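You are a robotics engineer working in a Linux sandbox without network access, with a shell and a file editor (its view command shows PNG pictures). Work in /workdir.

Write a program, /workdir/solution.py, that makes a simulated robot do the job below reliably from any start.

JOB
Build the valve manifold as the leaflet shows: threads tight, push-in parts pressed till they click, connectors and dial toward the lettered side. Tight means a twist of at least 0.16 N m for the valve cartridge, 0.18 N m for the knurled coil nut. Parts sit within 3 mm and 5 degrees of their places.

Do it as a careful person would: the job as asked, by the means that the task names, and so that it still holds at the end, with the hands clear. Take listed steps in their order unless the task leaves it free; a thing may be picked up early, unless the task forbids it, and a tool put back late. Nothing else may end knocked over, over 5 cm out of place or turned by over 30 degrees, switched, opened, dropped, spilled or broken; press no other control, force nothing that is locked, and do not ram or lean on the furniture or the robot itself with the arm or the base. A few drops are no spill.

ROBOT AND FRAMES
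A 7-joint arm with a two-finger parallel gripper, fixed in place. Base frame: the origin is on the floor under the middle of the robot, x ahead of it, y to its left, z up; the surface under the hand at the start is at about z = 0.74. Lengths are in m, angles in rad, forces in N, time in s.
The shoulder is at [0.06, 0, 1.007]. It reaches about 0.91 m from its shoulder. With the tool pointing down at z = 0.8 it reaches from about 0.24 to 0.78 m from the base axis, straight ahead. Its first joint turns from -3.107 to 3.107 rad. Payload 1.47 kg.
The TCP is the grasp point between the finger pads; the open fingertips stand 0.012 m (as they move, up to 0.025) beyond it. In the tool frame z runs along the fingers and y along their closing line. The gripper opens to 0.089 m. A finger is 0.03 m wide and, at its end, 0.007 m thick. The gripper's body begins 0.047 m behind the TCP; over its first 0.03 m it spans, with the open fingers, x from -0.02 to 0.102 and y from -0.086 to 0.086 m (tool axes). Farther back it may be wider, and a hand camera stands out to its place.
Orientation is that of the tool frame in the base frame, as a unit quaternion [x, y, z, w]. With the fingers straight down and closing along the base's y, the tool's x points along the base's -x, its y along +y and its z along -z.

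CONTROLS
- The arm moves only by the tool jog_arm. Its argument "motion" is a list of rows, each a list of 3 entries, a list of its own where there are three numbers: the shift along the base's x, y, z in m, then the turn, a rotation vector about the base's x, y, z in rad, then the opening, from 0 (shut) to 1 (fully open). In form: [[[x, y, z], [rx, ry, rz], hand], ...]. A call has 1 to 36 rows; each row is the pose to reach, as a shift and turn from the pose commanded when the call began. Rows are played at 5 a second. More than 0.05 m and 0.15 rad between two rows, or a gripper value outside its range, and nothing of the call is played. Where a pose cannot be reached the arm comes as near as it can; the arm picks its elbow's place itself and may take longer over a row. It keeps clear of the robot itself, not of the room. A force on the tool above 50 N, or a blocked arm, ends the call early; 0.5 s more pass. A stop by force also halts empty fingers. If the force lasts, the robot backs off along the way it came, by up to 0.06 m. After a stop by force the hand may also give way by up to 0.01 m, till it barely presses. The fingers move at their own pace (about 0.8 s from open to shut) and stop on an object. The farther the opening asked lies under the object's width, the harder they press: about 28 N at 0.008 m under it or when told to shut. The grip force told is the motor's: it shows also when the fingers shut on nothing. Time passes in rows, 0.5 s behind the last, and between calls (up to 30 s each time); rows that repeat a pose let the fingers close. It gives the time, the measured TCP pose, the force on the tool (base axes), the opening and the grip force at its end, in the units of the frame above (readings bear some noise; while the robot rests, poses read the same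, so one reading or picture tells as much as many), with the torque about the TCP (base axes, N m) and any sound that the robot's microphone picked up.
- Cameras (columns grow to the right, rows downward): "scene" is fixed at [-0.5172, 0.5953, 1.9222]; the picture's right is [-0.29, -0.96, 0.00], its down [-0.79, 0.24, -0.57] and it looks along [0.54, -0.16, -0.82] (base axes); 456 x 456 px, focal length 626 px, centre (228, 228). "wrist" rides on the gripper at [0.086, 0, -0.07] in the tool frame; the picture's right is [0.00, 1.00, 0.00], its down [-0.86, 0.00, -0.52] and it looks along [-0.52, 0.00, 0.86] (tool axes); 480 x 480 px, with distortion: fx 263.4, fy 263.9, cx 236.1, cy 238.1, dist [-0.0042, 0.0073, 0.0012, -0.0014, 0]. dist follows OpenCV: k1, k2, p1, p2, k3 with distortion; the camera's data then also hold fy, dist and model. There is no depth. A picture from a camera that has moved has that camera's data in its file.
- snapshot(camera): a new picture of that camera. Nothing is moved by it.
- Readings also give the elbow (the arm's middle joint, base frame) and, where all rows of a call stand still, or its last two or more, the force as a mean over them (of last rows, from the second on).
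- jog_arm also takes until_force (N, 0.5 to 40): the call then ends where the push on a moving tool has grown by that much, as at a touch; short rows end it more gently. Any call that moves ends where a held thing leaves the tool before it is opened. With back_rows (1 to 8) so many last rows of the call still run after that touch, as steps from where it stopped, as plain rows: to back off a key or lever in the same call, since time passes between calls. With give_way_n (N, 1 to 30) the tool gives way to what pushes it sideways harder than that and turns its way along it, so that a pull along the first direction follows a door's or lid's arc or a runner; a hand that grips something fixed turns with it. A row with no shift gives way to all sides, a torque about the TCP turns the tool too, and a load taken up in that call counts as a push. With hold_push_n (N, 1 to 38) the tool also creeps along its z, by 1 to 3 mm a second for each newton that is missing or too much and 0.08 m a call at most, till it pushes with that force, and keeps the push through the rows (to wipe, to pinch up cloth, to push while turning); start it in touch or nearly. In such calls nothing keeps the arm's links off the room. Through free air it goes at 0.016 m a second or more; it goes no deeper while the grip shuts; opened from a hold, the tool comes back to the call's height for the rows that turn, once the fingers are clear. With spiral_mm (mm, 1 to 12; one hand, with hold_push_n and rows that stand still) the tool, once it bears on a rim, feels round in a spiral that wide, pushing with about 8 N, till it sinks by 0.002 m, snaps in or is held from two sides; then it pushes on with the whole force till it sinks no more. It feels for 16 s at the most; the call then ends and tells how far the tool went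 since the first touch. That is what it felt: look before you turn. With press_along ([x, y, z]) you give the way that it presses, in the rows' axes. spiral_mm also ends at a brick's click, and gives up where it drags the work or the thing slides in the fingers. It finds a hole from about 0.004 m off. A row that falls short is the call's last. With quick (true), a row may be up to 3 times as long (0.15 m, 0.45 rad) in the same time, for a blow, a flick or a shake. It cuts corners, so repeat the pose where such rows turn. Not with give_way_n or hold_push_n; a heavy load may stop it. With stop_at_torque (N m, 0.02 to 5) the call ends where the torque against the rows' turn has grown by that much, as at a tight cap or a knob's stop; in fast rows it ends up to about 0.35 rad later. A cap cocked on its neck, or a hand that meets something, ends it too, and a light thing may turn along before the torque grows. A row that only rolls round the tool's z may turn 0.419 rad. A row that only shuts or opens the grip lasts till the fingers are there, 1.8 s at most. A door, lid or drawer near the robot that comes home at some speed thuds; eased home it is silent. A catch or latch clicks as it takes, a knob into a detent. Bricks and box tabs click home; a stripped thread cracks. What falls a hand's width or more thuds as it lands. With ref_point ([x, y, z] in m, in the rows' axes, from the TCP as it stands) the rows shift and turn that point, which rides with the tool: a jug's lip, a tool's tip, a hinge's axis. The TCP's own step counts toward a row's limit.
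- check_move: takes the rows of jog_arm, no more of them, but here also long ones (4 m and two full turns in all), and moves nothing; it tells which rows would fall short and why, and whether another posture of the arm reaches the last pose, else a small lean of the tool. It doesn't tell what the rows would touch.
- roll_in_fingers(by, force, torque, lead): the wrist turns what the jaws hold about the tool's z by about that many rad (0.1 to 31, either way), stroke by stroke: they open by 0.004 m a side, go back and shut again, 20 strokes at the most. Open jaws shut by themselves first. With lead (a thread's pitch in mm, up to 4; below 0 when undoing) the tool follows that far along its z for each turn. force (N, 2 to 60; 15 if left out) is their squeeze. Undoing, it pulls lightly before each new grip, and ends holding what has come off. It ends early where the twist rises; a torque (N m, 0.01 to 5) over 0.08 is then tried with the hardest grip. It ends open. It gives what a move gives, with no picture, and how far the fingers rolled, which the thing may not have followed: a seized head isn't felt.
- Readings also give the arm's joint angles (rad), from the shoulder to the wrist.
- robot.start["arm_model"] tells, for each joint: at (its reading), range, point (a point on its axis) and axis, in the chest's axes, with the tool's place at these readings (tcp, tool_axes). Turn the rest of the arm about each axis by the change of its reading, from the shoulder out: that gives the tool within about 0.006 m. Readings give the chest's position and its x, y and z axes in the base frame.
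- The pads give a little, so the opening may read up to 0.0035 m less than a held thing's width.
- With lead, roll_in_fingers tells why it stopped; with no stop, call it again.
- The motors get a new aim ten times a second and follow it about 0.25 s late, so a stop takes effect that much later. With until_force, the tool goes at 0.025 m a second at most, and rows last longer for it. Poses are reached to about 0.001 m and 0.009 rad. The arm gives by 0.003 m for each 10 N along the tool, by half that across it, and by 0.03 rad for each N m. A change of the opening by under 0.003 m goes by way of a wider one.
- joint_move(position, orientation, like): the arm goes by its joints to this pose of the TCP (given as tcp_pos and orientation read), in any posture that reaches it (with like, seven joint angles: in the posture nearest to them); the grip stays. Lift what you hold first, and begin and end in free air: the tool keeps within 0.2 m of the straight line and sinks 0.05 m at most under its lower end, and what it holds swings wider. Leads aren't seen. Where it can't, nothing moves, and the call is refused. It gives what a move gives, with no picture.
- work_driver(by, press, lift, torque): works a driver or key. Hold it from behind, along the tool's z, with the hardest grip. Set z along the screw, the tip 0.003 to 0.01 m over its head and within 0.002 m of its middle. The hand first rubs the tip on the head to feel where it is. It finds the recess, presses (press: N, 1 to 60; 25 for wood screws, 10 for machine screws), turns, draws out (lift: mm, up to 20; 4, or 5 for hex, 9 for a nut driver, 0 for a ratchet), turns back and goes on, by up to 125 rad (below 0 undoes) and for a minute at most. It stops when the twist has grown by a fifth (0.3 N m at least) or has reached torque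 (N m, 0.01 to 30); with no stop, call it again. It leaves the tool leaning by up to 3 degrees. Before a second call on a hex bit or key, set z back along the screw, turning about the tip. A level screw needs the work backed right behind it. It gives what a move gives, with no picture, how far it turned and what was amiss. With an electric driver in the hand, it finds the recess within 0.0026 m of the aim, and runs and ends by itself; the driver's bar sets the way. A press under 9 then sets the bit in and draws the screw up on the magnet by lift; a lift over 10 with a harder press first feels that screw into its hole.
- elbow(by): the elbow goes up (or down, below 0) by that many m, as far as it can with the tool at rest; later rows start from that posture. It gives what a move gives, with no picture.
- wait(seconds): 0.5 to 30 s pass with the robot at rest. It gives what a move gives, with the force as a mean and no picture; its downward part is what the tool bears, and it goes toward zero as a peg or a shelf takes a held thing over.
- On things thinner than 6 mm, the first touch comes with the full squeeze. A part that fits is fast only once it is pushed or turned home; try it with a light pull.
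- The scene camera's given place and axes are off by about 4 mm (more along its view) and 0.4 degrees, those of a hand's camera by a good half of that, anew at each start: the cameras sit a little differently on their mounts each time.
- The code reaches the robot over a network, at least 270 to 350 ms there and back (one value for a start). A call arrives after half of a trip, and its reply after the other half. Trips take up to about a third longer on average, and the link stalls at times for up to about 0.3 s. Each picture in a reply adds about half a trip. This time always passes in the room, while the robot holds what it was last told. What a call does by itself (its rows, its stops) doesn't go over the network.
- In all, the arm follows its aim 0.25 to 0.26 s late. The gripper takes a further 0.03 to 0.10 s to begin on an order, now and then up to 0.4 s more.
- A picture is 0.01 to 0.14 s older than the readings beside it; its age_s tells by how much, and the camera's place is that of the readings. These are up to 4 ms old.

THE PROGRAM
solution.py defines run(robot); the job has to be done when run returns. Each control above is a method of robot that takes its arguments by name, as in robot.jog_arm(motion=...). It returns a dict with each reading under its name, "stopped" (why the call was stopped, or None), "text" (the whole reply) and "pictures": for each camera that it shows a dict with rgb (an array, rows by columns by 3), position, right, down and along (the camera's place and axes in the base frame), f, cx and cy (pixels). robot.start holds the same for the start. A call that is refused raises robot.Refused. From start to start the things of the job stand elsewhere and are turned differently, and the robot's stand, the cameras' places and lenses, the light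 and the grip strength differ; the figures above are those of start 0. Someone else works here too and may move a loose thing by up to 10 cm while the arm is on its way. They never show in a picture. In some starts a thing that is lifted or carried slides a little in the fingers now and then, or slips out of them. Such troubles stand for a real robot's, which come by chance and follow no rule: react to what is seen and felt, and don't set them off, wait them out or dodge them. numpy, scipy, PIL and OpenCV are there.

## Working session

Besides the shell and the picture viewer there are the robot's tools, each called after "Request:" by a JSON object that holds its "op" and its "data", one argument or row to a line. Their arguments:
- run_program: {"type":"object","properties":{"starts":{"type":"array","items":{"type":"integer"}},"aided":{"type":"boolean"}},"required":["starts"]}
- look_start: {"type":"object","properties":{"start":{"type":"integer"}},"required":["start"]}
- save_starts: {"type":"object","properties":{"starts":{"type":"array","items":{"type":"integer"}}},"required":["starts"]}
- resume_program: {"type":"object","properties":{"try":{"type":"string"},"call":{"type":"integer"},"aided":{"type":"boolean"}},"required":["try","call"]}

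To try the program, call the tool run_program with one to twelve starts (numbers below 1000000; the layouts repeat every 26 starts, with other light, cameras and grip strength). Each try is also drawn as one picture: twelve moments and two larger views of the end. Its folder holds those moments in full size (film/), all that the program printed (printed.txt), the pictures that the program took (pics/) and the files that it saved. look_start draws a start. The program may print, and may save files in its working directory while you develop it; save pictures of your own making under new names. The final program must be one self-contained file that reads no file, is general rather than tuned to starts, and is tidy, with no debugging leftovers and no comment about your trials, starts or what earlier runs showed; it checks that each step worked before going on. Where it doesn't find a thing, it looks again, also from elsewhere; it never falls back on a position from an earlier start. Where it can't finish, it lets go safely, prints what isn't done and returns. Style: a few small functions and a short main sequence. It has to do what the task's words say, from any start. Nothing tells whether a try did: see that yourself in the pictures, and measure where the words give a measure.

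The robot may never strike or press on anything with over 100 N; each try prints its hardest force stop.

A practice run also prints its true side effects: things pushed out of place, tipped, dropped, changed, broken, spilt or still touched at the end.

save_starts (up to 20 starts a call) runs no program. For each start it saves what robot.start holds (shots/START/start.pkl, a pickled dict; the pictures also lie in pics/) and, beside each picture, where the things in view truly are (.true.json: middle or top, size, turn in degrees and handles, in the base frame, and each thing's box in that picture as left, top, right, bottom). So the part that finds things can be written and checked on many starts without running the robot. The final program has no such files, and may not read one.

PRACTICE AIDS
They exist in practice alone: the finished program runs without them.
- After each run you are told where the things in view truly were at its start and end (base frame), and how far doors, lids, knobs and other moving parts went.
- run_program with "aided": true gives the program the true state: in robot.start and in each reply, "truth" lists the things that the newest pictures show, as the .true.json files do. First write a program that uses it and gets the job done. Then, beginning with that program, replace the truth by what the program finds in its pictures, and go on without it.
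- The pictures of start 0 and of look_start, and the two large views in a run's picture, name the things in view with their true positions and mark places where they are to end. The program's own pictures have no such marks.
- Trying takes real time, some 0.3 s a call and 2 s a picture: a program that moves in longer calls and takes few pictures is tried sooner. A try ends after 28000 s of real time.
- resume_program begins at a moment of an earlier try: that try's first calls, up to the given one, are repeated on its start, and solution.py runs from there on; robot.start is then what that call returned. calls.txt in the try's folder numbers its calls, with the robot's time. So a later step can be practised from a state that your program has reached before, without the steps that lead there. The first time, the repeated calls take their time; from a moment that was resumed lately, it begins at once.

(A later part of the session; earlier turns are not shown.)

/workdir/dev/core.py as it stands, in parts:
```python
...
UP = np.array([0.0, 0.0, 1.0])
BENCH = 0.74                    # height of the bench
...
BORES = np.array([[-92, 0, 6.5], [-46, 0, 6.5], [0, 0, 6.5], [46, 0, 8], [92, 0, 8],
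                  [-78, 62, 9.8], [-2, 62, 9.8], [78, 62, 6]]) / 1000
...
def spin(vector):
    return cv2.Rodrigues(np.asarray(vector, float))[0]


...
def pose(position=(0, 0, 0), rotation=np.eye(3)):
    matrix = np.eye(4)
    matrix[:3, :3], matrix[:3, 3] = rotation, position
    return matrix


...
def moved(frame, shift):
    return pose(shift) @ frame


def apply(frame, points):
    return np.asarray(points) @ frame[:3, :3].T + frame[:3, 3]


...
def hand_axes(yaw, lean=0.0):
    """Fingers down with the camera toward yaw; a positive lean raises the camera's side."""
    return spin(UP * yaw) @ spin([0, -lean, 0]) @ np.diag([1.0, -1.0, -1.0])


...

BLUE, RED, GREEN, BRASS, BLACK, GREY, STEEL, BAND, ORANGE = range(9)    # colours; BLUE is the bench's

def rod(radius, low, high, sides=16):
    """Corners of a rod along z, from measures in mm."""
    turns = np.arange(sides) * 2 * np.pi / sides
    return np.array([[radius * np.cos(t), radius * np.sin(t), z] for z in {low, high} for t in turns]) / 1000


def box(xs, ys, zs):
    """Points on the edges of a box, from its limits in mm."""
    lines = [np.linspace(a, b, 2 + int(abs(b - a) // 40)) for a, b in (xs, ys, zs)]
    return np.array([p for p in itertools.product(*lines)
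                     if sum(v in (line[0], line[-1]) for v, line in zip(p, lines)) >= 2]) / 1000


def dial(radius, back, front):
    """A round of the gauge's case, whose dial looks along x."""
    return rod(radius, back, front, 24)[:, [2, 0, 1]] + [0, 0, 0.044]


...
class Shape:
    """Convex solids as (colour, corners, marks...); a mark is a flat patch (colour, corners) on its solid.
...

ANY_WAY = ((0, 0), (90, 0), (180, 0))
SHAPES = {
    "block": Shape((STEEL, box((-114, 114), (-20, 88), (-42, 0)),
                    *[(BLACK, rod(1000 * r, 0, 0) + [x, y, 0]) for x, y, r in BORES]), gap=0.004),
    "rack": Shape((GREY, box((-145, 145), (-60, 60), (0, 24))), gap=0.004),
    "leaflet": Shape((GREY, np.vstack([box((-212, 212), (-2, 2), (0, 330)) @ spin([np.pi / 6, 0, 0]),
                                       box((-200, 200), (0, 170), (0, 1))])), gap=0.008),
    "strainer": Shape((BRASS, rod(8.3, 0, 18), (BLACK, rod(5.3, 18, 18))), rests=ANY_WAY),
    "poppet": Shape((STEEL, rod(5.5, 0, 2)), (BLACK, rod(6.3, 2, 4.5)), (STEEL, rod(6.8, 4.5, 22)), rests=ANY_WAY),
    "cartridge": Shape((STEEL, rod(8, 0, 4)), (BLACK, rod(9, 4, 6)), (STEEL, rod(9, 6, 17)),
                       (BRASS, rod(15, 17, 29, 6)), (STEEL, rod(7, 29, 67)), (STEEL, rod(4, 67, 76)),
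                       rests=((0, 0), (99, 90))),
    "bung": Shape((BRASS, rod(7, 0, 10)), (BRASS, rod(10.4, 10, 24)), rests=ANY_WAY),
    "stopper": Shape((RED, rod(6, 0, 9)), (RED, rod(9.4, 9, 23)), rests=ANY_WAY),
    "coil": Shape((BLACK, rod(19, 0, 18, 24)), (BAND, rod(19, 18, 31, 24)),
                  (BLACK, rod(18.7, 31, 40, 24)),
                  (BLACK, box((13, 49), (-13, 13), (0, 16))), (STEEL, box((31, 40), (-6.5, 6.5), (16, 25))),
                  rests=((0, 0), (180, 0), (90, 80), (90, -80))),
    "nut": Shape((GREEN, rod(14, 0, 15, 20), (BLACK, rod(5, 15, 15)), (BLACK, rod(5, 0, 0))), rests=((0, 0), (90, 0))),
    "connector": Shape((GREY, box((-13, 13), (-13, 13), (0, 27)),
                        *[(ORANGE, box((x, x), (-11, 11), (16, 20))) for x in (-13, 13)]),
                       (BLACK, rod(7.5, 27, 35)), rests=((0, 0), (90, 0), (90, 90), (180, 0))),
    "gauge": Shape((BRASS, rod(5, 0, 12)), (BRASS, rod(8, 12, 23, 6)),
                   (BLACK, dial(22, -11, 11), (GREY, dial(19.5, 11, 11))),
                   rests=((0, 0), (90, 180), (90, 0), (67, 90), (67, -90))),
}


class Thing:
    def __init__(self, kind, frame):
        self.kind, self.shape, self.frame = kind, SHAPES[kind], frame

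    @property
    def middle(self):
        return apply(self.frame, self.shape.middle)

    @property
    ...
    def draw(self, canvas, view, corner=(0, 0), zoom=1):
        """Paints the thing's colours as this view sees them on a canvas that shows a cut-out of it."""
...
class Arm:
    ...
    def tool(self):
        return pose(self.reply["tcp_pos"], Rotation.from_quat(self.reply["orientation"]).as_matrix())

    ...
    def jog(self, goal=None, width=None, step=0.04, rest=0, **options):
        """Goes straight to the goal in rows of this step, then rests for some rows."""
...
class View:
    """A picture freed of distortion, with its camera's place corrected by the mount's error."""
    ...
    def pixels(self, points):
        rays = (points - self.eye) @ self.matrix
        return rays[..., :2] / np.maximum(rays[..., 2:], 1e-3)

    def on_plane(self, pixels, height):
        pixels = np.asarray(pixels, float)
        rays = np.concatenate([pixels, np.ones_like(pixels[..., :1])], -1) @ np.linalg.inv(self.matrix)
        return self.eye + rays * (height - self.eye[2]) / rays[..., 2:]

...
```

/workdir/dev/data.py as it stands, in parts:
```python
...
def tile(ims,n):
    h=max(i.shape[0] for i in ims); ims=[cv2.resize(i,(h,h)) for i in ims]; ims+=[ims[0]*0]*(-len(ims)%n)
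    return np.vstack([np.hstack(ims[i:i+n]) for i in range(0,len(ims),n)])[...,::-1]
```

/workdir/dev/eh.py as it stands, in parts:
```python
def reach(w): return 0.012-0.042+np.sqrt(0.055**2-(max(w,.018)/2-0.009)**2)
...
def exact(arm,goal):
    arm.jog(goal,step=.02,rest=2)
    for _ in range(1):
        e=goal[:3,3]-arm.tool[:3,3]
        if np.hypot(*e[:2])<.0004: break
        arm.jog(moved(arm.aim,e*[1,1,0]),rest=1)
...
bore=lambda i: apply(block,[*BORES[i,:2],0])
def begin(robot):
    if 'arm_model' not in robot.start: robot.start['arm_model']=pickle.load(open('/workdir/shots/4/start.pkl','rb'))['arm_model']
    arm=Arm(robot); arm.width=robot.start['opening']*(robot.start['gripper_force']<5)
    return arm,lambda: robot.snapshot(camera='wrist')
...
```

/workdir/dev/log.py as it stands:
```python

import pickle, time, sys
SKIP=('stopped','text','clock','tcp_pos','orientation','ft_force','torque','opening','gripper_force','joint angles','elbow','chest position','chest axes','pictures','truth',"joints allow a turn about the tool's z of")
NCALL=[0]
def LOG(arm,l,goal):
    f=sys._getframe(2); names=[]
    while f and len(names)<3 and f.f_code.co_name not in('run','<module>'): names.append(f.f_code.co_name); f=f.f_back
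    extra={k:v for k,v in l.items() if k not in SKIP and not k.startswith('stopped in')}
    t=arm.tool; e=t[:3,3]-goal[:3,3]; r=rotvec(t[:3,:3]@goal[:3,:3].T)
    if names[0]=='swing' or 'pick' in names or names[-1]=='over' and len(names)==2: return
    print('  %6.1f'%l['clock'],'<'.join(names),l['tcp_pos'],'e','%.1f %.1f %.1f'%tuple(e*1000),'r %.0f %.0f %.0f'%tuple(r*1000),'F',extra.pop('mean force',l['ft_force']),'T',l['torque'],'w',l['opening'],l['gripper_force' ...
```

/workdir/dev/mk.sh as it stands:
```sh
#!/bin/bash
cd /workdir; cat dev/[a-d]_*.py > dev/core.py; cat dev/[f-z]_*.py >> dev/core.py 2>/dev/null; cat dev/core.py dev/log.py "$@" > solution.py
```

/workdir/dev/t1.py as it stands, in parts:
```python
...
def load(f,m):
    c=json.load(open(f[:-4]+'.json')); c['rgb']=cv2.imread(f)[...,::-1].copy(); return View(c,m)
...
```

View /workdir/tmp/a.png

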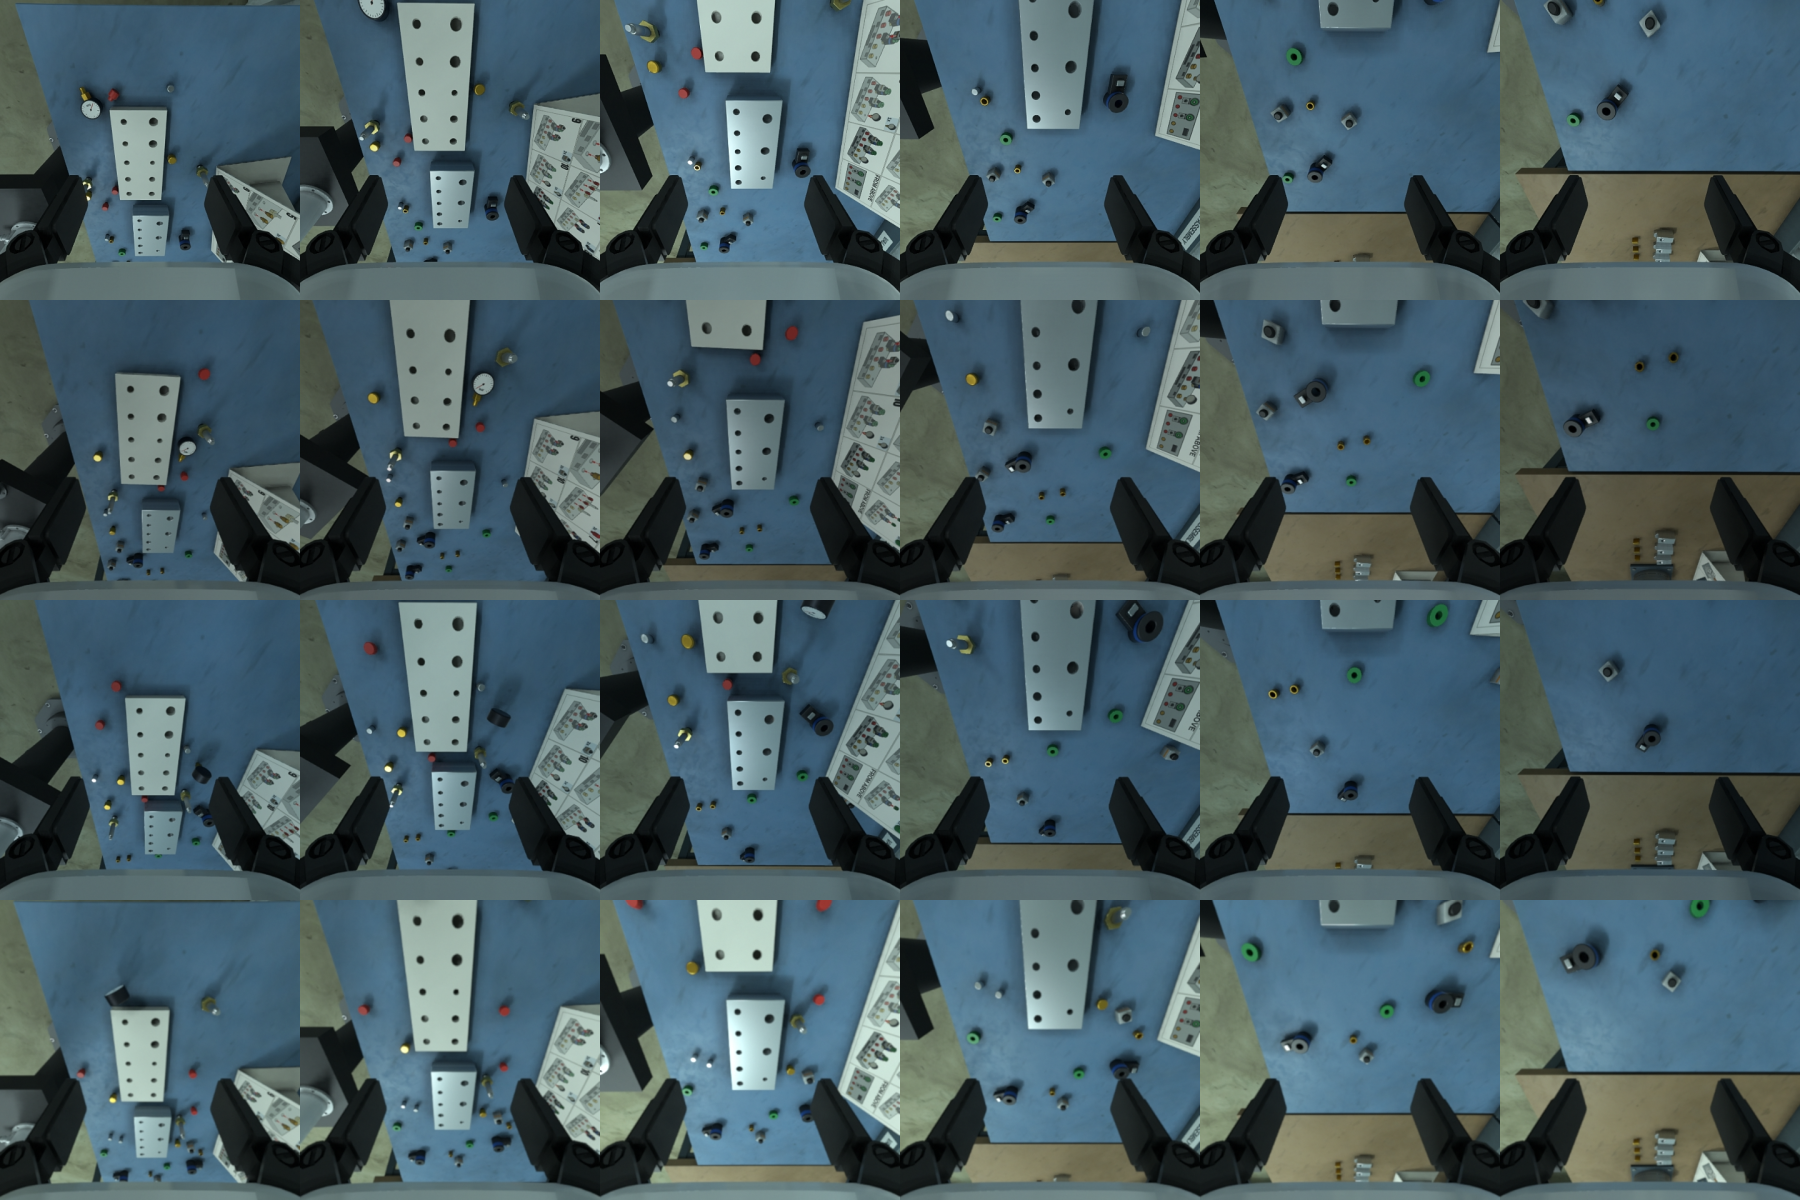

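```bash
cd /workdir; cat > dev/t5.py <<'E'
exec(open('/workdir/dev/core.py').read()); exec(open('/workdir/dev/data.py').read())
ims=[]
def crop(rgb,c,s=110):
    return np.clip(cv2.resize(cv2.getRectSubPix(rgb.astype(np.float32),(s,s),(float(c[0]),float(c[1]))),(300,300),interpolation=cv2.INTER_CUBIC)*1.5,0,255).astype(np.uint8)
fs=['runs/009_start4/pics/024_wrist.png','runs/009_start4/pics/029_wrist.png']+sorted(glob.glob('runs/012_start4/pics/*wrist.png'))
print(fs)
for i in (0,2,6,10):
    f=fs[i if i==0 else i]; ims.append(crop(cv2.imread(f)[...,::-1],(238,270),130))
ims.append(crop(cv2.imread(sorted(glob.glob('runs/010_start4/pics/*wrist.png'))[0])[...,::-1],(238,300),200))
for f,d,block,mount in pickle.load(open('tmp/sets.pkl','rb')):
    best={}
    for tag,r,a in d['views']:
        v=View(r['pictures']['wrist'],mount)
        for t in r['truth']:
            px=v.pixels(np.array(t['centre'])); dist=np.linalg.norm(v.eye-t['centre'])
            if t['tilt']>3 and 20<px[0]<460 and 20<px[1]<270 and dist<best.get(t['name'],(9,))[0]: best[t['name']]=(dist,crop(v.rgb,px,int(263*max(t['size'])*1.7/dist)),t)
    for b in best.values(): ims.append(b[1]); print(f[-12:-9],b[2]['name'],b[2]['centre'],b[2]['tilt'],b[2]['yaw'],b[2]['foot_top_z'],b[2]['size'])
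cv2.imwrite('/workdir/tmp/a.png',tile(ims,5))
E
python dev/t5.py
```

```text
['runs/009_start4/pics/024_wrist.png', 'runs/009_start4/pics/029_wrist.png', 'runs/012_start4/pics/072_wrist.png', 'runs/012_start4/pics/105_wrist.png', 'runs/012_start4/pics/110_wrist.png', 'runs/012_start4/pics/125_wrist.png', 'runs/012_start4/pics/130_wrist.png', 'runs/012_start4/pics/144_wrist.png', 'runs/012_start4/pics/159_wrist.png', 'runs/012_start4/pics/174_wrist.png', 'runs/012_start4/pics/178_wrist.png', 'runs/012_start4/pics/192_wrist.png', 'runs/012_start4/pics/207_wrist.png', 'runs/012_start4/pics/220_wrist.png', 'runs/012_start4/pics/225_wrist.png', 'runs/012_start4/pics/239_wrist.png', 'runs/012_start4/pics/243_wrist.png']
t11 red dust stopper [0.038, 0.697, 0.749] 90 50.0 [0.738, 0.76] [0.019, 0.019, 0.023]
t13 red dust stopper [0.606, 0.252, 0.75] 90 80.0 [0.737, 0.762] [0.019, 0.019, 0.023]
t17 brass bung [0.166, 0.455, 0.75] 90 -51.0 [0.738, 0.763] [0.021, 0.021, 0.024]
t18 valve cartridge [0.345, 0.247, 0.751] 99 80.0 [0.726, 0.777] [0.03, 0.026, 0.076]
rt2 valve cartridge [0.41, 0.111, 0.751] 99 -179.0 [0.732, 0.77] [0.03, 0.026, 0.076]
rt9 red dust stopper [0.128, 0.722, 0.749] 90 -45.0 [0.738, 0.76] [0.019, 0.019, 0.023]
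```

View /workdir/tmp/a.png

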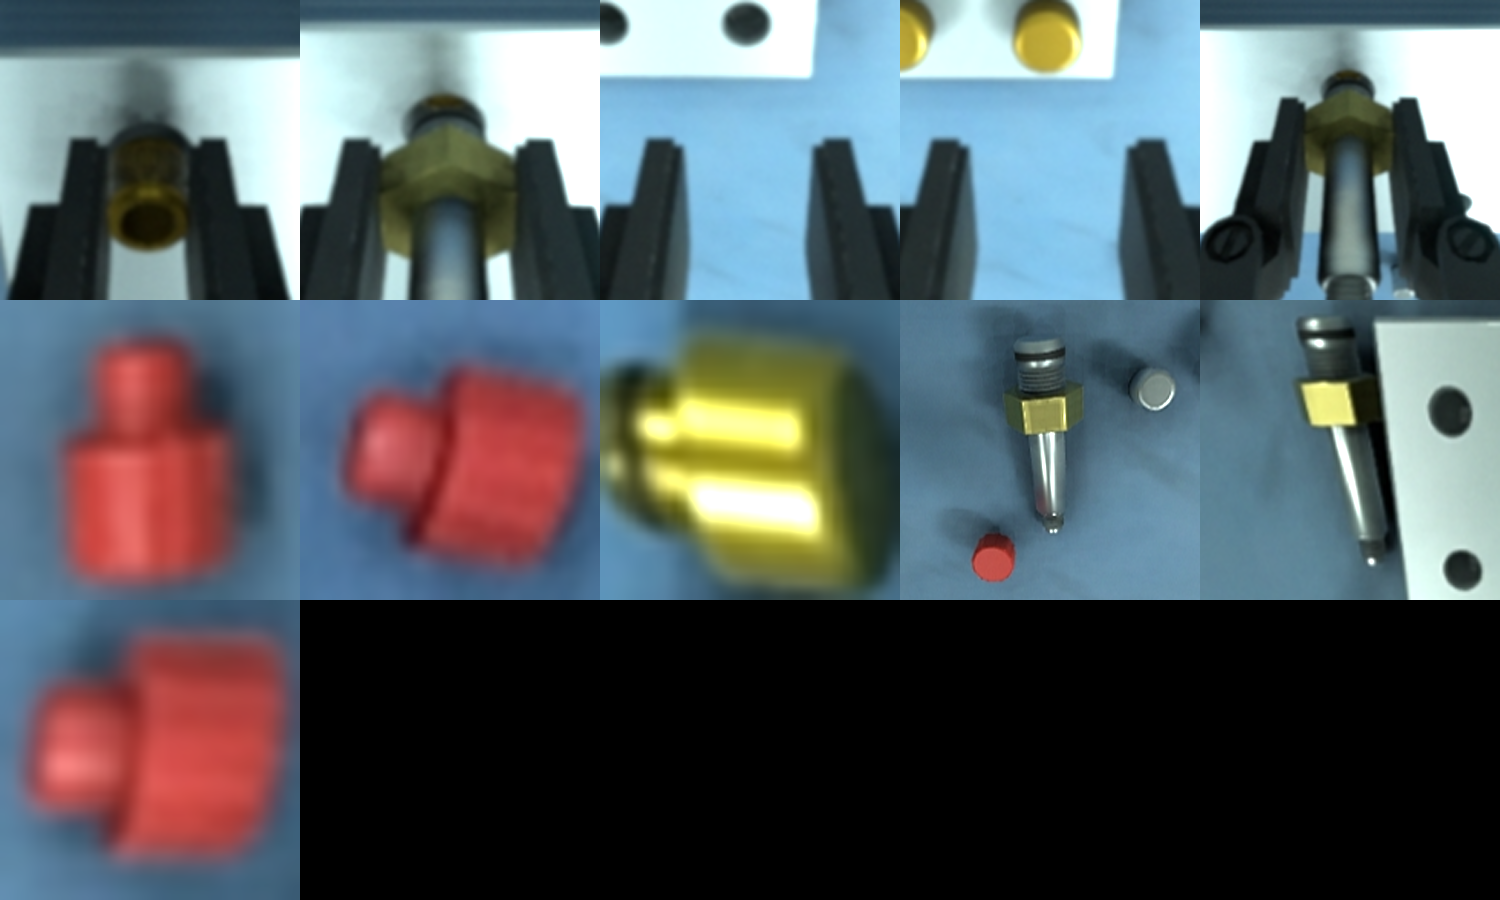

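```bash
cd /workdir; tail -2 runs/013_start4/calls.txt; cat > dev/e4.py <<'E'
def run(robot):
    arm,snap=begin(robot)
    g=pose(bore(6)+UP*(.0555+.025),hand_axes(0))
    arm.jog(moved(g,UP*.04),width=.04); exact(arm,g); arm.jog(width=0)
    for k in range(6): arm.jog(arm.aim@pose(rotation=spin(UP*-.025)),rest=1)
    print('tighten')
    for k in range(12): arm.jog(arm.aim@pose(rotation=spin(UP*.04)),rest=1)
    arm.jog(width=.04); arm.jog(moved(arm.aim,UP*.06)); snap()
    print('FINGER')
    for w in (.02,):
      for d in (4,12,20,28,33,37,40):
        g=pose(apply(block,[.114+w/2+.024,.025,-d/1000+reach(w)]),hand_axes(0))
        if d==4: arm.jog(moved(g,UP*.12),width=w)
        arm.jog(g,rest=1)
        arm.jog(moved(g,block[:3,0]*-.022),until_force=2.5,step=.001)
        p=apply(np.linalg.inv(block),arm.tool[:3,3]); print('depth',round((reach(w)-p[2])*1000,1),'thick',round((p[0]-.114-arm.reply['opening']/2)*1000,1))
        arm.jog(g)
    arm.jog(moved(g,UP*.12))
    print('TIP')
    for w in (.005,.02,.04,.06,.0887):
        g=pose(apply(block,[.17,-.05,-.042+.035]),hand_axes(0))
        arm.jog(g,width=w,rest=2); arm.jog(moved(g,UP*-.03),until_force=2.5,step=.001); print(w,'ext',round((arm.tool[2,3]-BENCH)*1000,1),round(reach(w)*1000,1)); arm.jog(g)
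E
dev/mk.sh dev/eh.py dev/e4.py
```

```text
305 658.6 s joint_move
306 658.9 s snapshot
```

Request:
{"op": "resume_program", "data": {
  "try": "013_start4",
  "call": 305
}}

```text
start 4: the program ran to its end; ended at 768 s after 63 calls; force stops 0; side effects: none; picture: runs/014_start4/film.png
truly, at the start (base frame, m): gauze strainer middle [0.677, -0.112, 0.749], turned 3.0 degrees; solenoid coil middle [0.666, -0.203, 0.76], turned 92.0 degrees; gauze strainer middle [0.483, -0.294, 0.749], turned -9.0 degrees; solenoid coil middle [0.352, -0.301, 0.76], turned -73.0 degrees; steel poppet middle [0.375, -0.021, 0.751], turned -57.0 degrees; steel poppet middle [0.339, -0.004, 0.751], turned 47.0 degrees; valve cartridge middle [0.591, 0.471, 0.778], turned -19.0 degrees; knurled coil nut middle [0.299, -0.12, 0.747], turned -99.0 degrees; coil connector middle [0.631, -0.064, 0.757], turned 17.0 degrees; valve cartridge middle [0.574, 0.096, 0.778], turned -173.0 degrees; knurled coil nut middle [0.553, -0.227, 0.747], turned 21.0 degrees; coil connector middle [0.515, -0.338, 0.757], turned 144.0 degrees; brass bung middle [0.371, 0.196, 0.752], turned -39.0 degrees; brass bung middle [0.58, -0.04, 0.752], turned -131.0 degrees; red dust stopper middle [0.588, 0.286, 0.751], turned -22.0 degrees; red dust stopper middle [0.298, 0.288, 0.751], turned 147.0 degrees
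truly, at the end (base frame, m): solenoid coil middle [0.666, -0.203, 0.76], turned 92.0 degrees; solenoid coil middle [0.499, 0.033, 0.814], turned -95.0 degrees; valve cartridge middle [0.591, 0.471, 0.778], turned -19.0 degrees; knurled coil nut middle [0.299, -0.12, 0.747], turned -99.0 degrees; coil connector middle [0.479, 0.035, 0.832], turned 85.0 degrees; valve cartridge middle [0.513, 0.032, 0.804], turned -180.0 degrees; knurled coil nut middle [0.513, 0.032, 0.842], turned -23.0 degrees; coil connector middle [0.515, -0.338, 0.757], turned 144.0 degrees; brass bung middle [0.452, -0.062, 0.784], turned -125.0 degrees; small pressure gauge middle [0.514, -0.048, 0.803], turned -90.0 degrees; machined manifold block middle [0.485, 0.03, 0.761], turned -90.0 degrees
7.6
   732.3 jog [0.4772, -0.118, 0.7672] e 0.7 0.2 0.2 r -6 2 2 F [0.7, 0.2, -0.8] T [0.0, 0.0, 0.03] w 0.02 0.1  
   733.7 jog [0.4767, -0.1189, 0.8863] e 0.2 -0.7 -0.7 r 2 -6 -6 F [0.3, -0.1, -0.1] T [-0.01, 0.01, -0.02] w 0.02 0.1  
TIP
   735.7 jog [0.4012, -0.1403, 0.7755] e -0.3 -0.1 0.5 r 2 -6 -6 F [-0.09, -0.43, -0.29] T [0.0, 0.0, 0.02] w 0.0041 0.0  
   739.0 jog [0.4018, -0.1409, 0.765] e 0.3 -0.7 20.0 r 2 -6 -6 F [0.5, 0.0, 0.9] T [-0.03, 0.0, -0.02] w 0.0041 0.1 stopped in row 13: the force on the tool changed by as much as was asked 
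0.005 ext 25.0 25.0
   740.1 jog [0.4007, -0.1396, 0.7746] e -0.8 0.6 -0.4 r -6 4 2 F [0.2, -0.3, -1.1] T [0.01, 0.02, -0.01] w 0.0041 0.0  
   741.7 jog [0.4009, -0.1399, 0.7747] e -0.6 0.3 -0.3 r -6 4 2 F [-0.02, -0.04, 0.25] T [0.0, -0.01, -0.02] w 0.02 0.1  
   745.0 jog [0.401, -0.1401, 0.7654] e -0.5 0.1 20.4 r -6 4 2 F [-0.2, -0.5, -0.8] T [0.01, 0.0, 0.0] w 0.02 0.0 stopped in row 13: the force on the tool changed by as much as was asked 
0.02 ext 25.4 25.0
   746.0 jog [0.4017, -0.14, 0.775] e 0.2 0.2 0.0 r 2 -6 2 F [-0.6, -0.6, -0.4] T [-0.03, 0.0, -0.02] w 0.02 0.2  
   748.0 jog [0.4019, -0.1401, 0.775] e 0.4 0.1 0.0 r 2 -6 2 F [0.14, -0.04, -0.1] T [-0.02, -0.01, -0.02] w 0.0398 0.1  
   751.5 jog [0.4018, -0.1399, 0.7642] e 0.3 0.3 19.2 r 2 -6 2 F [-0.5, 0.4, 1.3] T [-0.01, 0.02, -0.01] w 0.0398 0.0 stopped in row 13: the force on the tool changed by as much as was asked 
0.04 ext 24.2 23.9
   752.5 jog [0.4005, -0.1395, 0.7748] e -1.0 0.7 -0.2 r 4 4 2 F [1.2, -0.6, -0.5] T [-0.02, 0.01, 0.02] w 0.0398 0.1  
   754.3 jog [0.4004, -0.1396, 0.7746] e -1.1 0.6 -0.4 r 4 4 2 F [-0.05, 0.05, 0.19] T [-0.03, 0.0, -0.01] w 0.06 0.1  
   758.3 jog [0.4015, -0.1401, 0.7612] e 0.0 0.1 16.2 r 4 4 2 F [-0.6, 0.8, 0.3] T [0.0, -0.05, -0.01] w 0.06 0.1 stopped in row 16: the force on the tool changed by as much as was asked 
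0.06 ext 21.2 20.8
   759.4 jog [0.4009, -0.1408, 0.7748] e -0.6 -0.6 -0.2 r -8 -4 -8 F [-0.5, -0.1, 0.4] T [-0.02, -0.01, -0.02] w 0.06 0.2  
   761.2 jog [0.4011, -0.1411, 0.7748] e -0.4 -0.9 -0.2 r -8 -4 -8 F [0.02, 0.02, 0.02] T [-0.01, 0.01, 0.0] w 0.0889 0.1  
   767.2 jog [0.4014, -0.1405, 0.7527] e -0.1 -0.3 7.7 r -6 -4 -8 F [-0.8, -1.0, 0.5] T [0.05, 0.05, 0.01] w 0.0889 0.1 stopped in row 26: the force on the tool changed by as much as was asked 
0.0887 ext 12.7 12.1
   768.2 jog [0.4015, -0.1399, 0.7746] e 0.0 0.3 -0.4 r 4 4 2 F [-0.2, 0.1, 1.2] T [0.0, -0.01, 0.01] w 0.0889 0.0
```

```bash
cd /workdir; head -26 runs/014_start4/printed.txt | cut -c1-170; grep -E "^depth|ext" runs/014_start4/printed.txt
```

```text
   659.7 jog [0.5126, 0.0317, 0.9027] e -0.9 -0.1 0.2 r 2 -2 0 F [0.1, 0.1, 0.0] T [0.0, 0.03, -0.02] w 0.0405 0.1  
   661.5 jog<exact [0.5123, 0.032, 0.8625] e -1.2 0.2 0.0 r 2 0 0 F [0.17, -0.22, -0.16] T [0.01, 0.01, 0.02] w 0.0405 0.0  
   662.7 jog<exact [0.5142, 0.0317, 0.8625] e -0.5 0.1 0.0 r 2 0 0 F [0.9, -0.2, -0.3] T [-0.02, -0.03, -0.02] w 0.0405 0.1  
   664.9 jog [0.5142, 0.032, 0.8626] e -0.5 0.4 0.1 r 2 2 0 F [-0.72, 0.68, 0.55] T [0.04, 0.06, -0.02] w 0.0271 22.7  
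   666.1 jog [0.5142, 0.032, 0.8626] e -0.5 0.4 0.1 r -0 4 -5 F [-3.1, 2.4, 2.6] T [0.01, 0.03, -0.3] w 0.0271 23.0  
   667.3 jog [0.5143, 0.032, 0.8626] e -0.4 0.4 0.1 r -0 4 -8 F [-4.0, 2.5, 2.4] T [0.03, 0.02, -0.24] w 0.0271 23.1  
   668.6 jog [0.5143, 0.032, 0.8626] e -0.4 0.4 0.1 r -2 4 -11 F [-3.0, 2.8, 3.6] T [-0.06, 0.05, -0.21] w 0.0271 22.8  
   669.8 jog [0.5144, 0.0321, 0.8626] e -0.3 0.5 0.1 r -6 4 -4 F [-3.0, 2.1, 1.9] T [-0.06, 0.01, -0.2] w 0.0271 22.8  
   671.0 jog [0.5144, 0.032, 0.8625] e -0.3 0.4 0.0 r -0 6 -7 F [-3.9, 2.4, 2.3] T [-0.1, 0.02, -0.24] w 0.0271 22.9  
   672.2 jog [0.5145, 0.0321, 0.8626] e -0.2 0.5 0.1 r -4 6 -8 F [-3.3, 2.0, 0.8] T [-0.12, 0.01, -0.15] w 0.0271 22.8  
tighten
   673.4 jog [0.5145, 0.0321, 0.8626] e -0.2 0.5 0.1 r -0 2 6 F [-3.2, 2.0, 2.7] T [0.02, 0.03, 0.22] w 0.0271 23.1  
   674.6 jog [0.5145, 0.0321, 0.8625] e -0.2 0.5 0.0 r -2 4 10 F [-2.5, 3.3, 1.0] T [-0.04, 0.02, 0.21] w 0.0271 23.3  
   675.9 jog [0.5145, 0.032, 0.8625] e -0.2 0.4 0.0 r -2 2 12 F [-2.1, 2.0, 1.3] T [0.04, 0.13, 0.22] w 0.0271 23.3  
   677.1 jog [0.5147, 0.032, 0.8625] e -0.0 0.4 0.0 r -2 4 14 F [-2.9, 1.8, 3.1] T [0.0, 0.07, 0.27] w 0.0265 23.3  
   678.3 jog [0.5147, 0.032, 0.8625] e -0.0 0.4 0.0 r -4 0 10 F [-2.7, 2.1, 1.8] T [0.03, 0.04, 0.17] w 0.0272 22.6  
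   679.5 jog [0.5147, 0.032, 0.8626] e -0.0 0.4 0.1 r -2 4 10 F [-3.2, 0.9, 3.0] T [-0.01, 0.04, 0.25] w 0.0272 22.4  
   680.7 jog [0.5146, 0.032, 0.8626] e -0.1 0.4 0.1 r -4 0 8 F [-3.7, 0.4, 3.4] T [-0.04, 0.14, 0.25] w 0.0272 22.9  
   681.9 jog [0.5151, 0.0318, 0.8626] e 0.4 0.2 0.1 r 2 4 10 F [-2.7, -0.2, 2.6] T [-0.05, 0.05, 0.3] w 0.0272 22.2  
   683.1 jog [0.5153, 0.0317, 0.8627] e 0.6 0.1 0.2 r 0 4 14 F [-0.3, -0.5, 2.6] T [-0.1, 0.04, 0.32] w 0.0277 22.7  
   684.4 jog [0.5152, 0.0317, 0.8627] e 0.5 0.1 0.2 r -1 4 13 F [0.0, 0.7, 0.5] T [0.02, 0.03, 0.29] w 0.0277 23.2  
   685.6 jog [0.5151, 0.0316, 0.8626] e 0.4 0.0 0.1 r -1 4 5 F [-0.4, -0.8, 0.0] T [-0.05, -0.04, 0.28] w 0.0277 22.9  
   686.8 jog [0.5154, 0.0315, 0.8626] e 0.7 -0.1 0.1 r -2 2 9 F [0.2, -0.5, 2.9] T [-0.02, 0.0, 0.29] w 0.028 23.6  
   688.0 jog [0.5153, 0.0314, 0.862] e 0.6 -0.2 -0.5 r -2 2 -2 F [-0.23, 0.03, 0.61] T [-0.03, -0.02, -0.01] w 0.0401 0.0  
   689.2 jog [0.5144, 0.0312, 0.9223] e -0.3 -0.4 -0.2 r -2 0 -2 F [0.1, 0.0, 0.5] T [0.01, -0.02, -0.02] w 0.0401 0.1  
FINGER
depth 4.0 thick 7.6
depth 12.1 thick 15.0
depth 20.4 thick 15.1
depth 28.1 thick 15.5
depth 32.0 thick 15.0
depth 37.7 thick 17.1
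depth 39.8 thick 17.6
0.005 ext 25.0 25.0
0.02 ext 25.4 25.0
0.04 ext 24.2 23.9
0.06 ext 21.2 20.8
0.0887 ext 12.7 12.1
```

```bash
cd /workdir; python - <<'E'
s=open('dev/a_i_shapes.py').read()
a=s.index('ANY_WAY ='); b=s.index('class Thing:')
s=s[:a]+'''ANY_WAY = ((0, 0), (90, 0), (180, 0))
SHAPES = {
    "block": Shape((STEEL, box((-114, 114), (-20, 88), (-42, 0)),
                    *[(BLACK, rod(1000 * r, 0, 0) + [x, y, 0]) for x, y, r in BORES]), gap=0.004),
    "rack": Shape((CREAM, box((-145, 145), (-60, 60), (0, 24))), gap=0.004),
    "leaflet": Shape((CREAM, np.vstack([box((-212, 212), (-2, 2), (0, 300)) @ spin([np.pi / 6, 0, 0]),
                                        box((-200, 200), (0, 170), (0, 1))])), gap=0.008),
    "strainer": Shape((GAUZE, rod(8, 0, 16)), (BRASS, rod(8.2, 16, 18), (GAUZE, rod(5.5, 18, 18))), rests=ANY_WAY),
    "poppet": Shape((STEEL, rod(5.8, 0, 3)), (BLACK, rod(6.5, 3, 5.5)), (STEEL, rod(6.8, 5.5, 22)), rests=ANY_WAY),
    "cartridge": Shape((STEEL, rod(8.5, 0, 3.5)), (BLACK, rod(9, 3.5, 6)), (STEEL, rod(9, 6, 17)),
                       (BRASS, rod(15, 17, 29, 6)), (STEEL, rod(7, 29, 67)), (STEEL, rod(4, 67, 76)),
                       rests=((0, 0), (99, 90))),
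    "bung": Shape((BRASS, rod(7, 0, 3)), (BLACK, rod(7.5, 3, 5.5)), (BRASS, rod(7.3, 5.5, 10)),
                  (BRASS, rod(10.4, 10, 24)), rests=ANY_WAY),
    "stopper": Shape((RED, rod(5.7, 0, 9)), (RED, rod(9.4, 9, 23)), rests=ANY_WAY),
    "coil": Shape((BLACK, rod(19, 0, 19, 24)), (BAND, rod(19, 19, 32, 24)), (BLACK, rod(18.7, 32, 40, 24)),
                  (BLACK, box((13, 48), (-13, 13), (0, 16))), (STEEL, box((30, 39), (-6.5, 6.5), (16, 26))),
                  rests=((0, 0), (180, 0), (90, 80), (90, -80))),
    "nut": Shape((GREEN, rod(14, 0, 15, 20), (BLACK, rod(4.5, 15, 15)), (BLACK, rod(4.5, 0, 0))),
                 rests=((0, 0), (90, 0))),
    "connector": Shape((GREY, box((-13, 13), (-13, 13), (0, 26)),
                        *[(ORANGE, box((x, x), (-11, 11), (16, 20))) for x in (-13, 13)]),
                       (BLACK, rod(7.3, 26, 35)), rests=((0, 0), (90, 0), (90, 90), (180, 0))),
    "gauge": Shape((BRASS, rod(5, 0, 12)), (BRASS, rod(8, 12, 23, 6)),
                   (BLACK, dial(22, -10.5, 10.5), (CREAM, dial(19.5, 10.5, 10.5))),
                   rests=((0, 0), (90, 180), (90, 0), (67, 90), (67, -90))),
}


'''+s[b:]
s=s.replace("BLUE, RED, GREEN, BRASS, BLACK, GREY, STEEL, BAND, ORANGE = range(9)    # colours; BLUE is the bench's",
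"BLUE, RED, GREEN, BRASS, GAUZE, BLACK, GREY, STEEL, CREAM, BAND, ORANGE = range(11)    # BLUE is the bench's")
open('dev/a_i_shapes.py','w').write(s)
E
dev/mk.sh; cat > dev/t6.py <<'E'
exec(open('/workdir/dev/core.py').read()); exec(open('/workdir/dev/data.py').read())
def shades(rgb):
    logs=np.log(np.maximum(rgb,0)+8)
    f=np.dstack([logs[...,0]-logs[...,1],logs[...,2]-logs[...,1],logs[...,1]])
    blue=(f[...,0]<-.2)&(f[...,1]>.05)&(rgb[...,1]>35)
    blue&=(np.abs(f-np.median(f[blue],0))<(.09,.06,.6)).all(2)
    small=cv2.resize(np.dstack([f,0*blue+1]).astype(np.float32)*blue[...,None],(60,60),interpolation=cv2.INTER_AREA)
    small=cv2.GaussianBlur(small,(0,0),3)+.01*small.mean((0,1))
    return f-cv2.resize(small[...,:3]/small[...,3:],f.shape[1::-1])
S={c:[] for c in range(11)}
for f,d,block,mount in pickle.load(open('tmp/sets.pkl','rb')):
    for tag,r,a in d['views']:
        v=View(r['pictures']['wrist'],mount); F=shades(v.rgb)
        ths=[t for t in map(true_thing,r['truth']) if t]
        B=Thing('block',block); bl=np.zeros((480,480),np.uint8); B.draw(bl,v)
        P=apply(np.linalg.inv(block),v.on_plane(np.dstack(np.meshgrid(np.arange(480),np.arange(480))),BENCH))
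        ok=(np.arange(480)[:,None]<275)&(np.abs(P[...,0]+.03)<.52)&(P[...,1]>-.17)&(P[...,1]<.2)
        big=cv2.morphologyEx(((F[...,0]>.2)&(F[...,2]>.1)&(np.abs(F[...,1]+.2)<.2)).astype(np.uint8),cv2.MORPH_OPEN,np.ones((15,15)))
        big&=cv2.dilate(bl,np.ones((15,15)))==0
        rack=cv2.dilate(big,np.ones((25,25)))>0
        S[CREAM].append(F[(big>0)&(np.arange(480)[:,None]<275)&(P[...,1]>-.1)&(np.abs(P[...,0]+.03)<.5)][::30])
        allp=np.zeros((480,480),np.uint8); cnt=np.zeros((480,480),np.uint8)
        for t in sorted(ths,key=lambda t:-np.linalg.norm(t.middle-v.eye)): t.draw(allp,v)
        for t in r['truth']:
            if t['tilt']>3: cv2.circle(cnt,tuple(v.pixels(np.array(t['centre'])).astype(int)),int(263*.045/np.linalg.norm(v.eye-t['centre'])),1,-1)
        free=(cv2.dilate(bl,np.ones((7,7)))==0)&~rack&(cnt==0)
        near=cv2.dilate(allp,np.ones((25,25)))>0
        b=ok&free&(cv2.dilate(allp,np.ones((4,4)))==0)
        S[BLUE].append(F[b&near][::10]); S[BLUE].append(F[b&~near][::100])
        for t in ths:
            c=np.zeros((480,480),np.uint8); t.draw(c,v); dist=np.linalg.norm(v.eye-t.middle)
            if dist>.45 or v.pixels(t.middle)[1]>260: continue
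            for k in np.unique(c)[1:]:
                m=((c==k)&(allp==k)).astype(np.uint8)
                if k!=ORANGE: m=cv2.erode(m,np.ones((3,3)))
                else: m=cv2.erode(m,np.ones((2,2)))
                x=F[(m>0)&free&(np.arange(480)[:,None]<275)]
                if len(x): S[k].append(x[np.random.default_rng(0).permutation(len(x))[:150]])
S={k:np.vstack(x) for k,x in S.items()}; pickle.dump(S,open('tmp/S.pkl','wb'))
names='BLUE RED GREEN BRASS GAUZE BLACK GREY STEEL CREAM BAND ORANGE'.split(); ims=[]
for k,x in S.items():
    print(names[k],len(x),np.percentile(x,[5,50,95],axis=0).T.round(2).tolist())
    col=[]
    for (i,j,ri,rj) in((0,1,(-.9,1.7),(-1.7,.9)),(0,2,(-.9,1.7),(-2.2,1.2))):
        h=np.histogram2d(x[:,j],x[:,i],130,[rj,ri])[0][::-1]; h=np.log1p(h/h.max()*100)/np.log(101)*255
        im=cv2.applyColorMap(cv2.resize(h.astype(np.uint8),(260,260),interpolation=0),cv2.COLORMAP_INFERNO)
        x0=int(-ri[0]/(ri[1]-ri[0])*260); y0=int(rj[1]/(rj[1]-rj[0])*260); im[y0,::4]=200; im[::4,x0]=200
        cv2.putText(im,names[k],(150,20),0,.6,(255,255,255),1); col.append(im)
    ims.append(np.vstack(col))
ims.append(ims[0]*0); cv2.imwrite('tmp/a.png',np.vstack([np.hstack(ims[:6]),np.hstack(ims[6:])]))
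E
python dev/t6.py
```

```text
BLUE 201031 [[-0.03, 0.0, 0.03], [-0.02, -0.0, 0.02], [-0.38, -0.0, 0.07]]
RED 8512 [[0.72, 1.13, 1.31], [-0.28, -0.22, -0.08], [-1.21, -0.5, -0.24]]
GREEN 11108 [[-0.79, -0.46, -0.19], [-0.73, -0.59, -0.32], [-0.99, 0.16, 0.26]]
BRASS 24171 [[0.09, 0.32, 0.46], [-1.23, -0.72, -0.3], [-0.64, -0.05, 0.72]]
GAUZE 7064 [[0.11, 0.36, 0.71], [-1.62, -0.57, -0.18], [-2.26, -1.1, -0.44]]
BLACK 27360 [[-0.74, 0.17, 0.23], [-0.82, -0.15, 0.03], [-1.85, -0.8, -0.23]]
GREY 13004 [[0.02, 0.17, 0.23], [-0.19, -0.16, -0.04], [-0.9, -0.01, 0.41]]
STEEL 29098 [[-0.04, 0.16, 0.25], [-0.21, -0.15, -0.0], [-1.06, -0.04, 0.73]]
CREAM 41077 [[0.21, 0.24, 0.27], [-0.24, -0.22, -0.21], [0.39, 0.7, 0.92]]
BAND 7242 [[-0.43, -0.2, 0.09], [-0.01, 0.32, 0.48], [-1.67, -0.83, -0.29]]
ORANGE 1475 [[0.17, 0.31, 0.51], [-0.64, -0.29, -0.14], [-0.75, -0.34, 0.22]]
```

View /workdir/tmp/a.png

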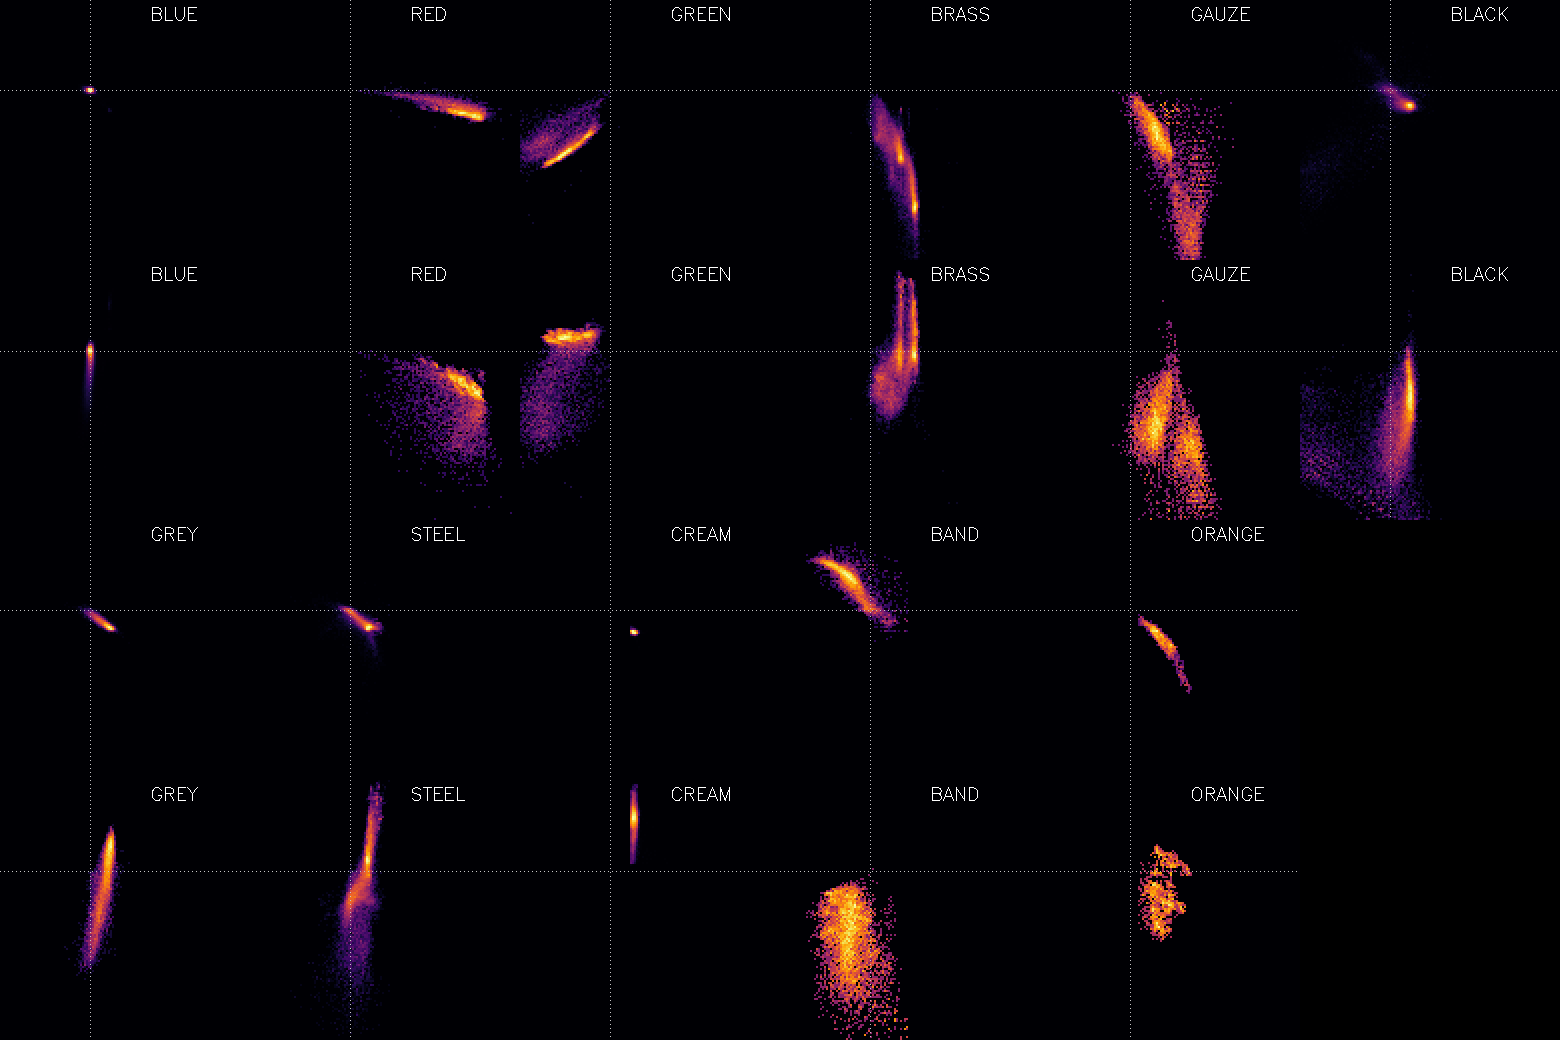

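```bash
cd /workdir; cat > dev/t7.py <<'E'
import pickle,numpy as np
S=pickle.load(open('/workdir/tmp/S.pkl','rb'))
names='BLUE RED GREEN BRASS GAUZE BLACK GREY STEEL CREAM BAND ORANGE'.split()
N=dict(BLUE=2,RED=2,GREEN=2,BRASS=3,GAUZE=2,BLACK=2,GREY=3,STEEL=3,CREAM=1,BAND=2,ORANGE=2)
rng=np.random.default_rng(0)
for k,x in S.items():
    n=N[names[k]]; x=x[rng.permutation(len(x))[:12000]]
    if names[k]=='BLACK': x=x[x[:,0]>-.25]
    if names[k]=='ORANGE': x=x[x[:,1]<-.2]
    best=None
    for rep in range(6):
        mu=x[rng.choice(len(x),n)]; sd=np.tile(x.std(0),(n,1)); w=np.ones(n)/n
        for it in range(60):
            p=w*np.exp(-.5*(((x[:,None]-mu)/sd)**2).sum(2))/sd.prod(1)/15.75; tot=p.sum(1)+.01; r=p/tot[:,None]
            w=r.sum(0)/r.sum(); mu=(r.T@x)/r.sum(0)[:,None]; sd=np.sqrt(np.einsum('nk,nkd->kd',r,(x[:,None]-mu)**2)/r.sum(0)[:,None]+np.array([.015,.012,.05])**2)
        ll=np.log(tot).mean()
        if best is None or ll>best[0]: best=(ll,w,mu,sd)
    _,w,mu,sd=best
    print('    %s: ['%names[k]+', '.join('(%.2f, %.2f, %.2f, %.2f, %.3f, %.3f, %.2f)'%(w[i],*mu[i],*sd[i]) for i in np.argsort(-w))+'],')
E
python dev/t7.py
```

```text
    BLUE: [(0.91, 0.00, -0.00, -0.01, 0.021, 0.015, 0.08), (0.09, -0.01, -0.00, -0.41, 0.034, 0.022, 0.20)],
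    RED: [(0.64, 1.18, -0.24, -0.50, 0.094, 0.031, 0.16), (0.36, 0.98, -0.15, -0.72, 0.205, 0.054, 0.40)],
    GREEN: [(0.74, -0.40, -0.59, 0.18, 0.131, 0.105, 0.08), (0.26, -0.63, -0.51, -0.65, 0.174, 0.130, 0.33)],
    BRASS: [(0.42, 0.30, -0.65, 0.01, 0.047, 0.143, 0.42), (0.40, 0.44, -1.10, 0.14, 0.028, 0.140, 0.30), (0.19, 0.13, -0.41, -0.41, 0.058, 0.141, 0.20)],
    GAUZE: [(0.58, 0.25, -0.43, -0.91, 0.092, 0.157, 0.30), (0.42, 0.59, -1.24, -1.33, 0.096, 0.335, 0.37)],
    BLACK: [(0.67, 0.19, -0.16, -0.62, 0.032, 0.025, 0.27), (0.33, 0.04, -0.06, -1.22, 0.092, 0.083, 0.43)],
    GREY: [(0.56, 0.19, -0.17, 0.18, 0.028, 0.021, 0.20), (0.25, 0.13, -0.13, -0.30, 0.035, 0.028, 0.25), (0.18, 0.04, -0.06, -0.70, 0.044, 0.033, 0.28)],
    STEEL: [(0.58, 0.19, -0.17, 0.26, 0.038, 0.027, 0.31), (0.24, 0.09, -0.10, -0.53, 0.057, 0.043, 0.46), (0.18, 0.00, -0.02, -0.41, 0.043, 0.028, 0.17)],
    CREAM: [(1.00, 0.24, -0.22, 0.69, 0.023, 0.016, 0.16)],
    BAND: [(0.74, -0.26, 0.36, -0.81, 0.101, 0.085, 0.39), (0.26, -0.03, 0.08, -1.03, 0.100, 0.103, 0.42)],
    ORANGE: [(0.59, 0.29, -0.27, -0.35, 0.047, 0.049, 0.34), (0.41, 0.43, -0.44, -0.28, 0.061, 0.121, 0.29)],
```

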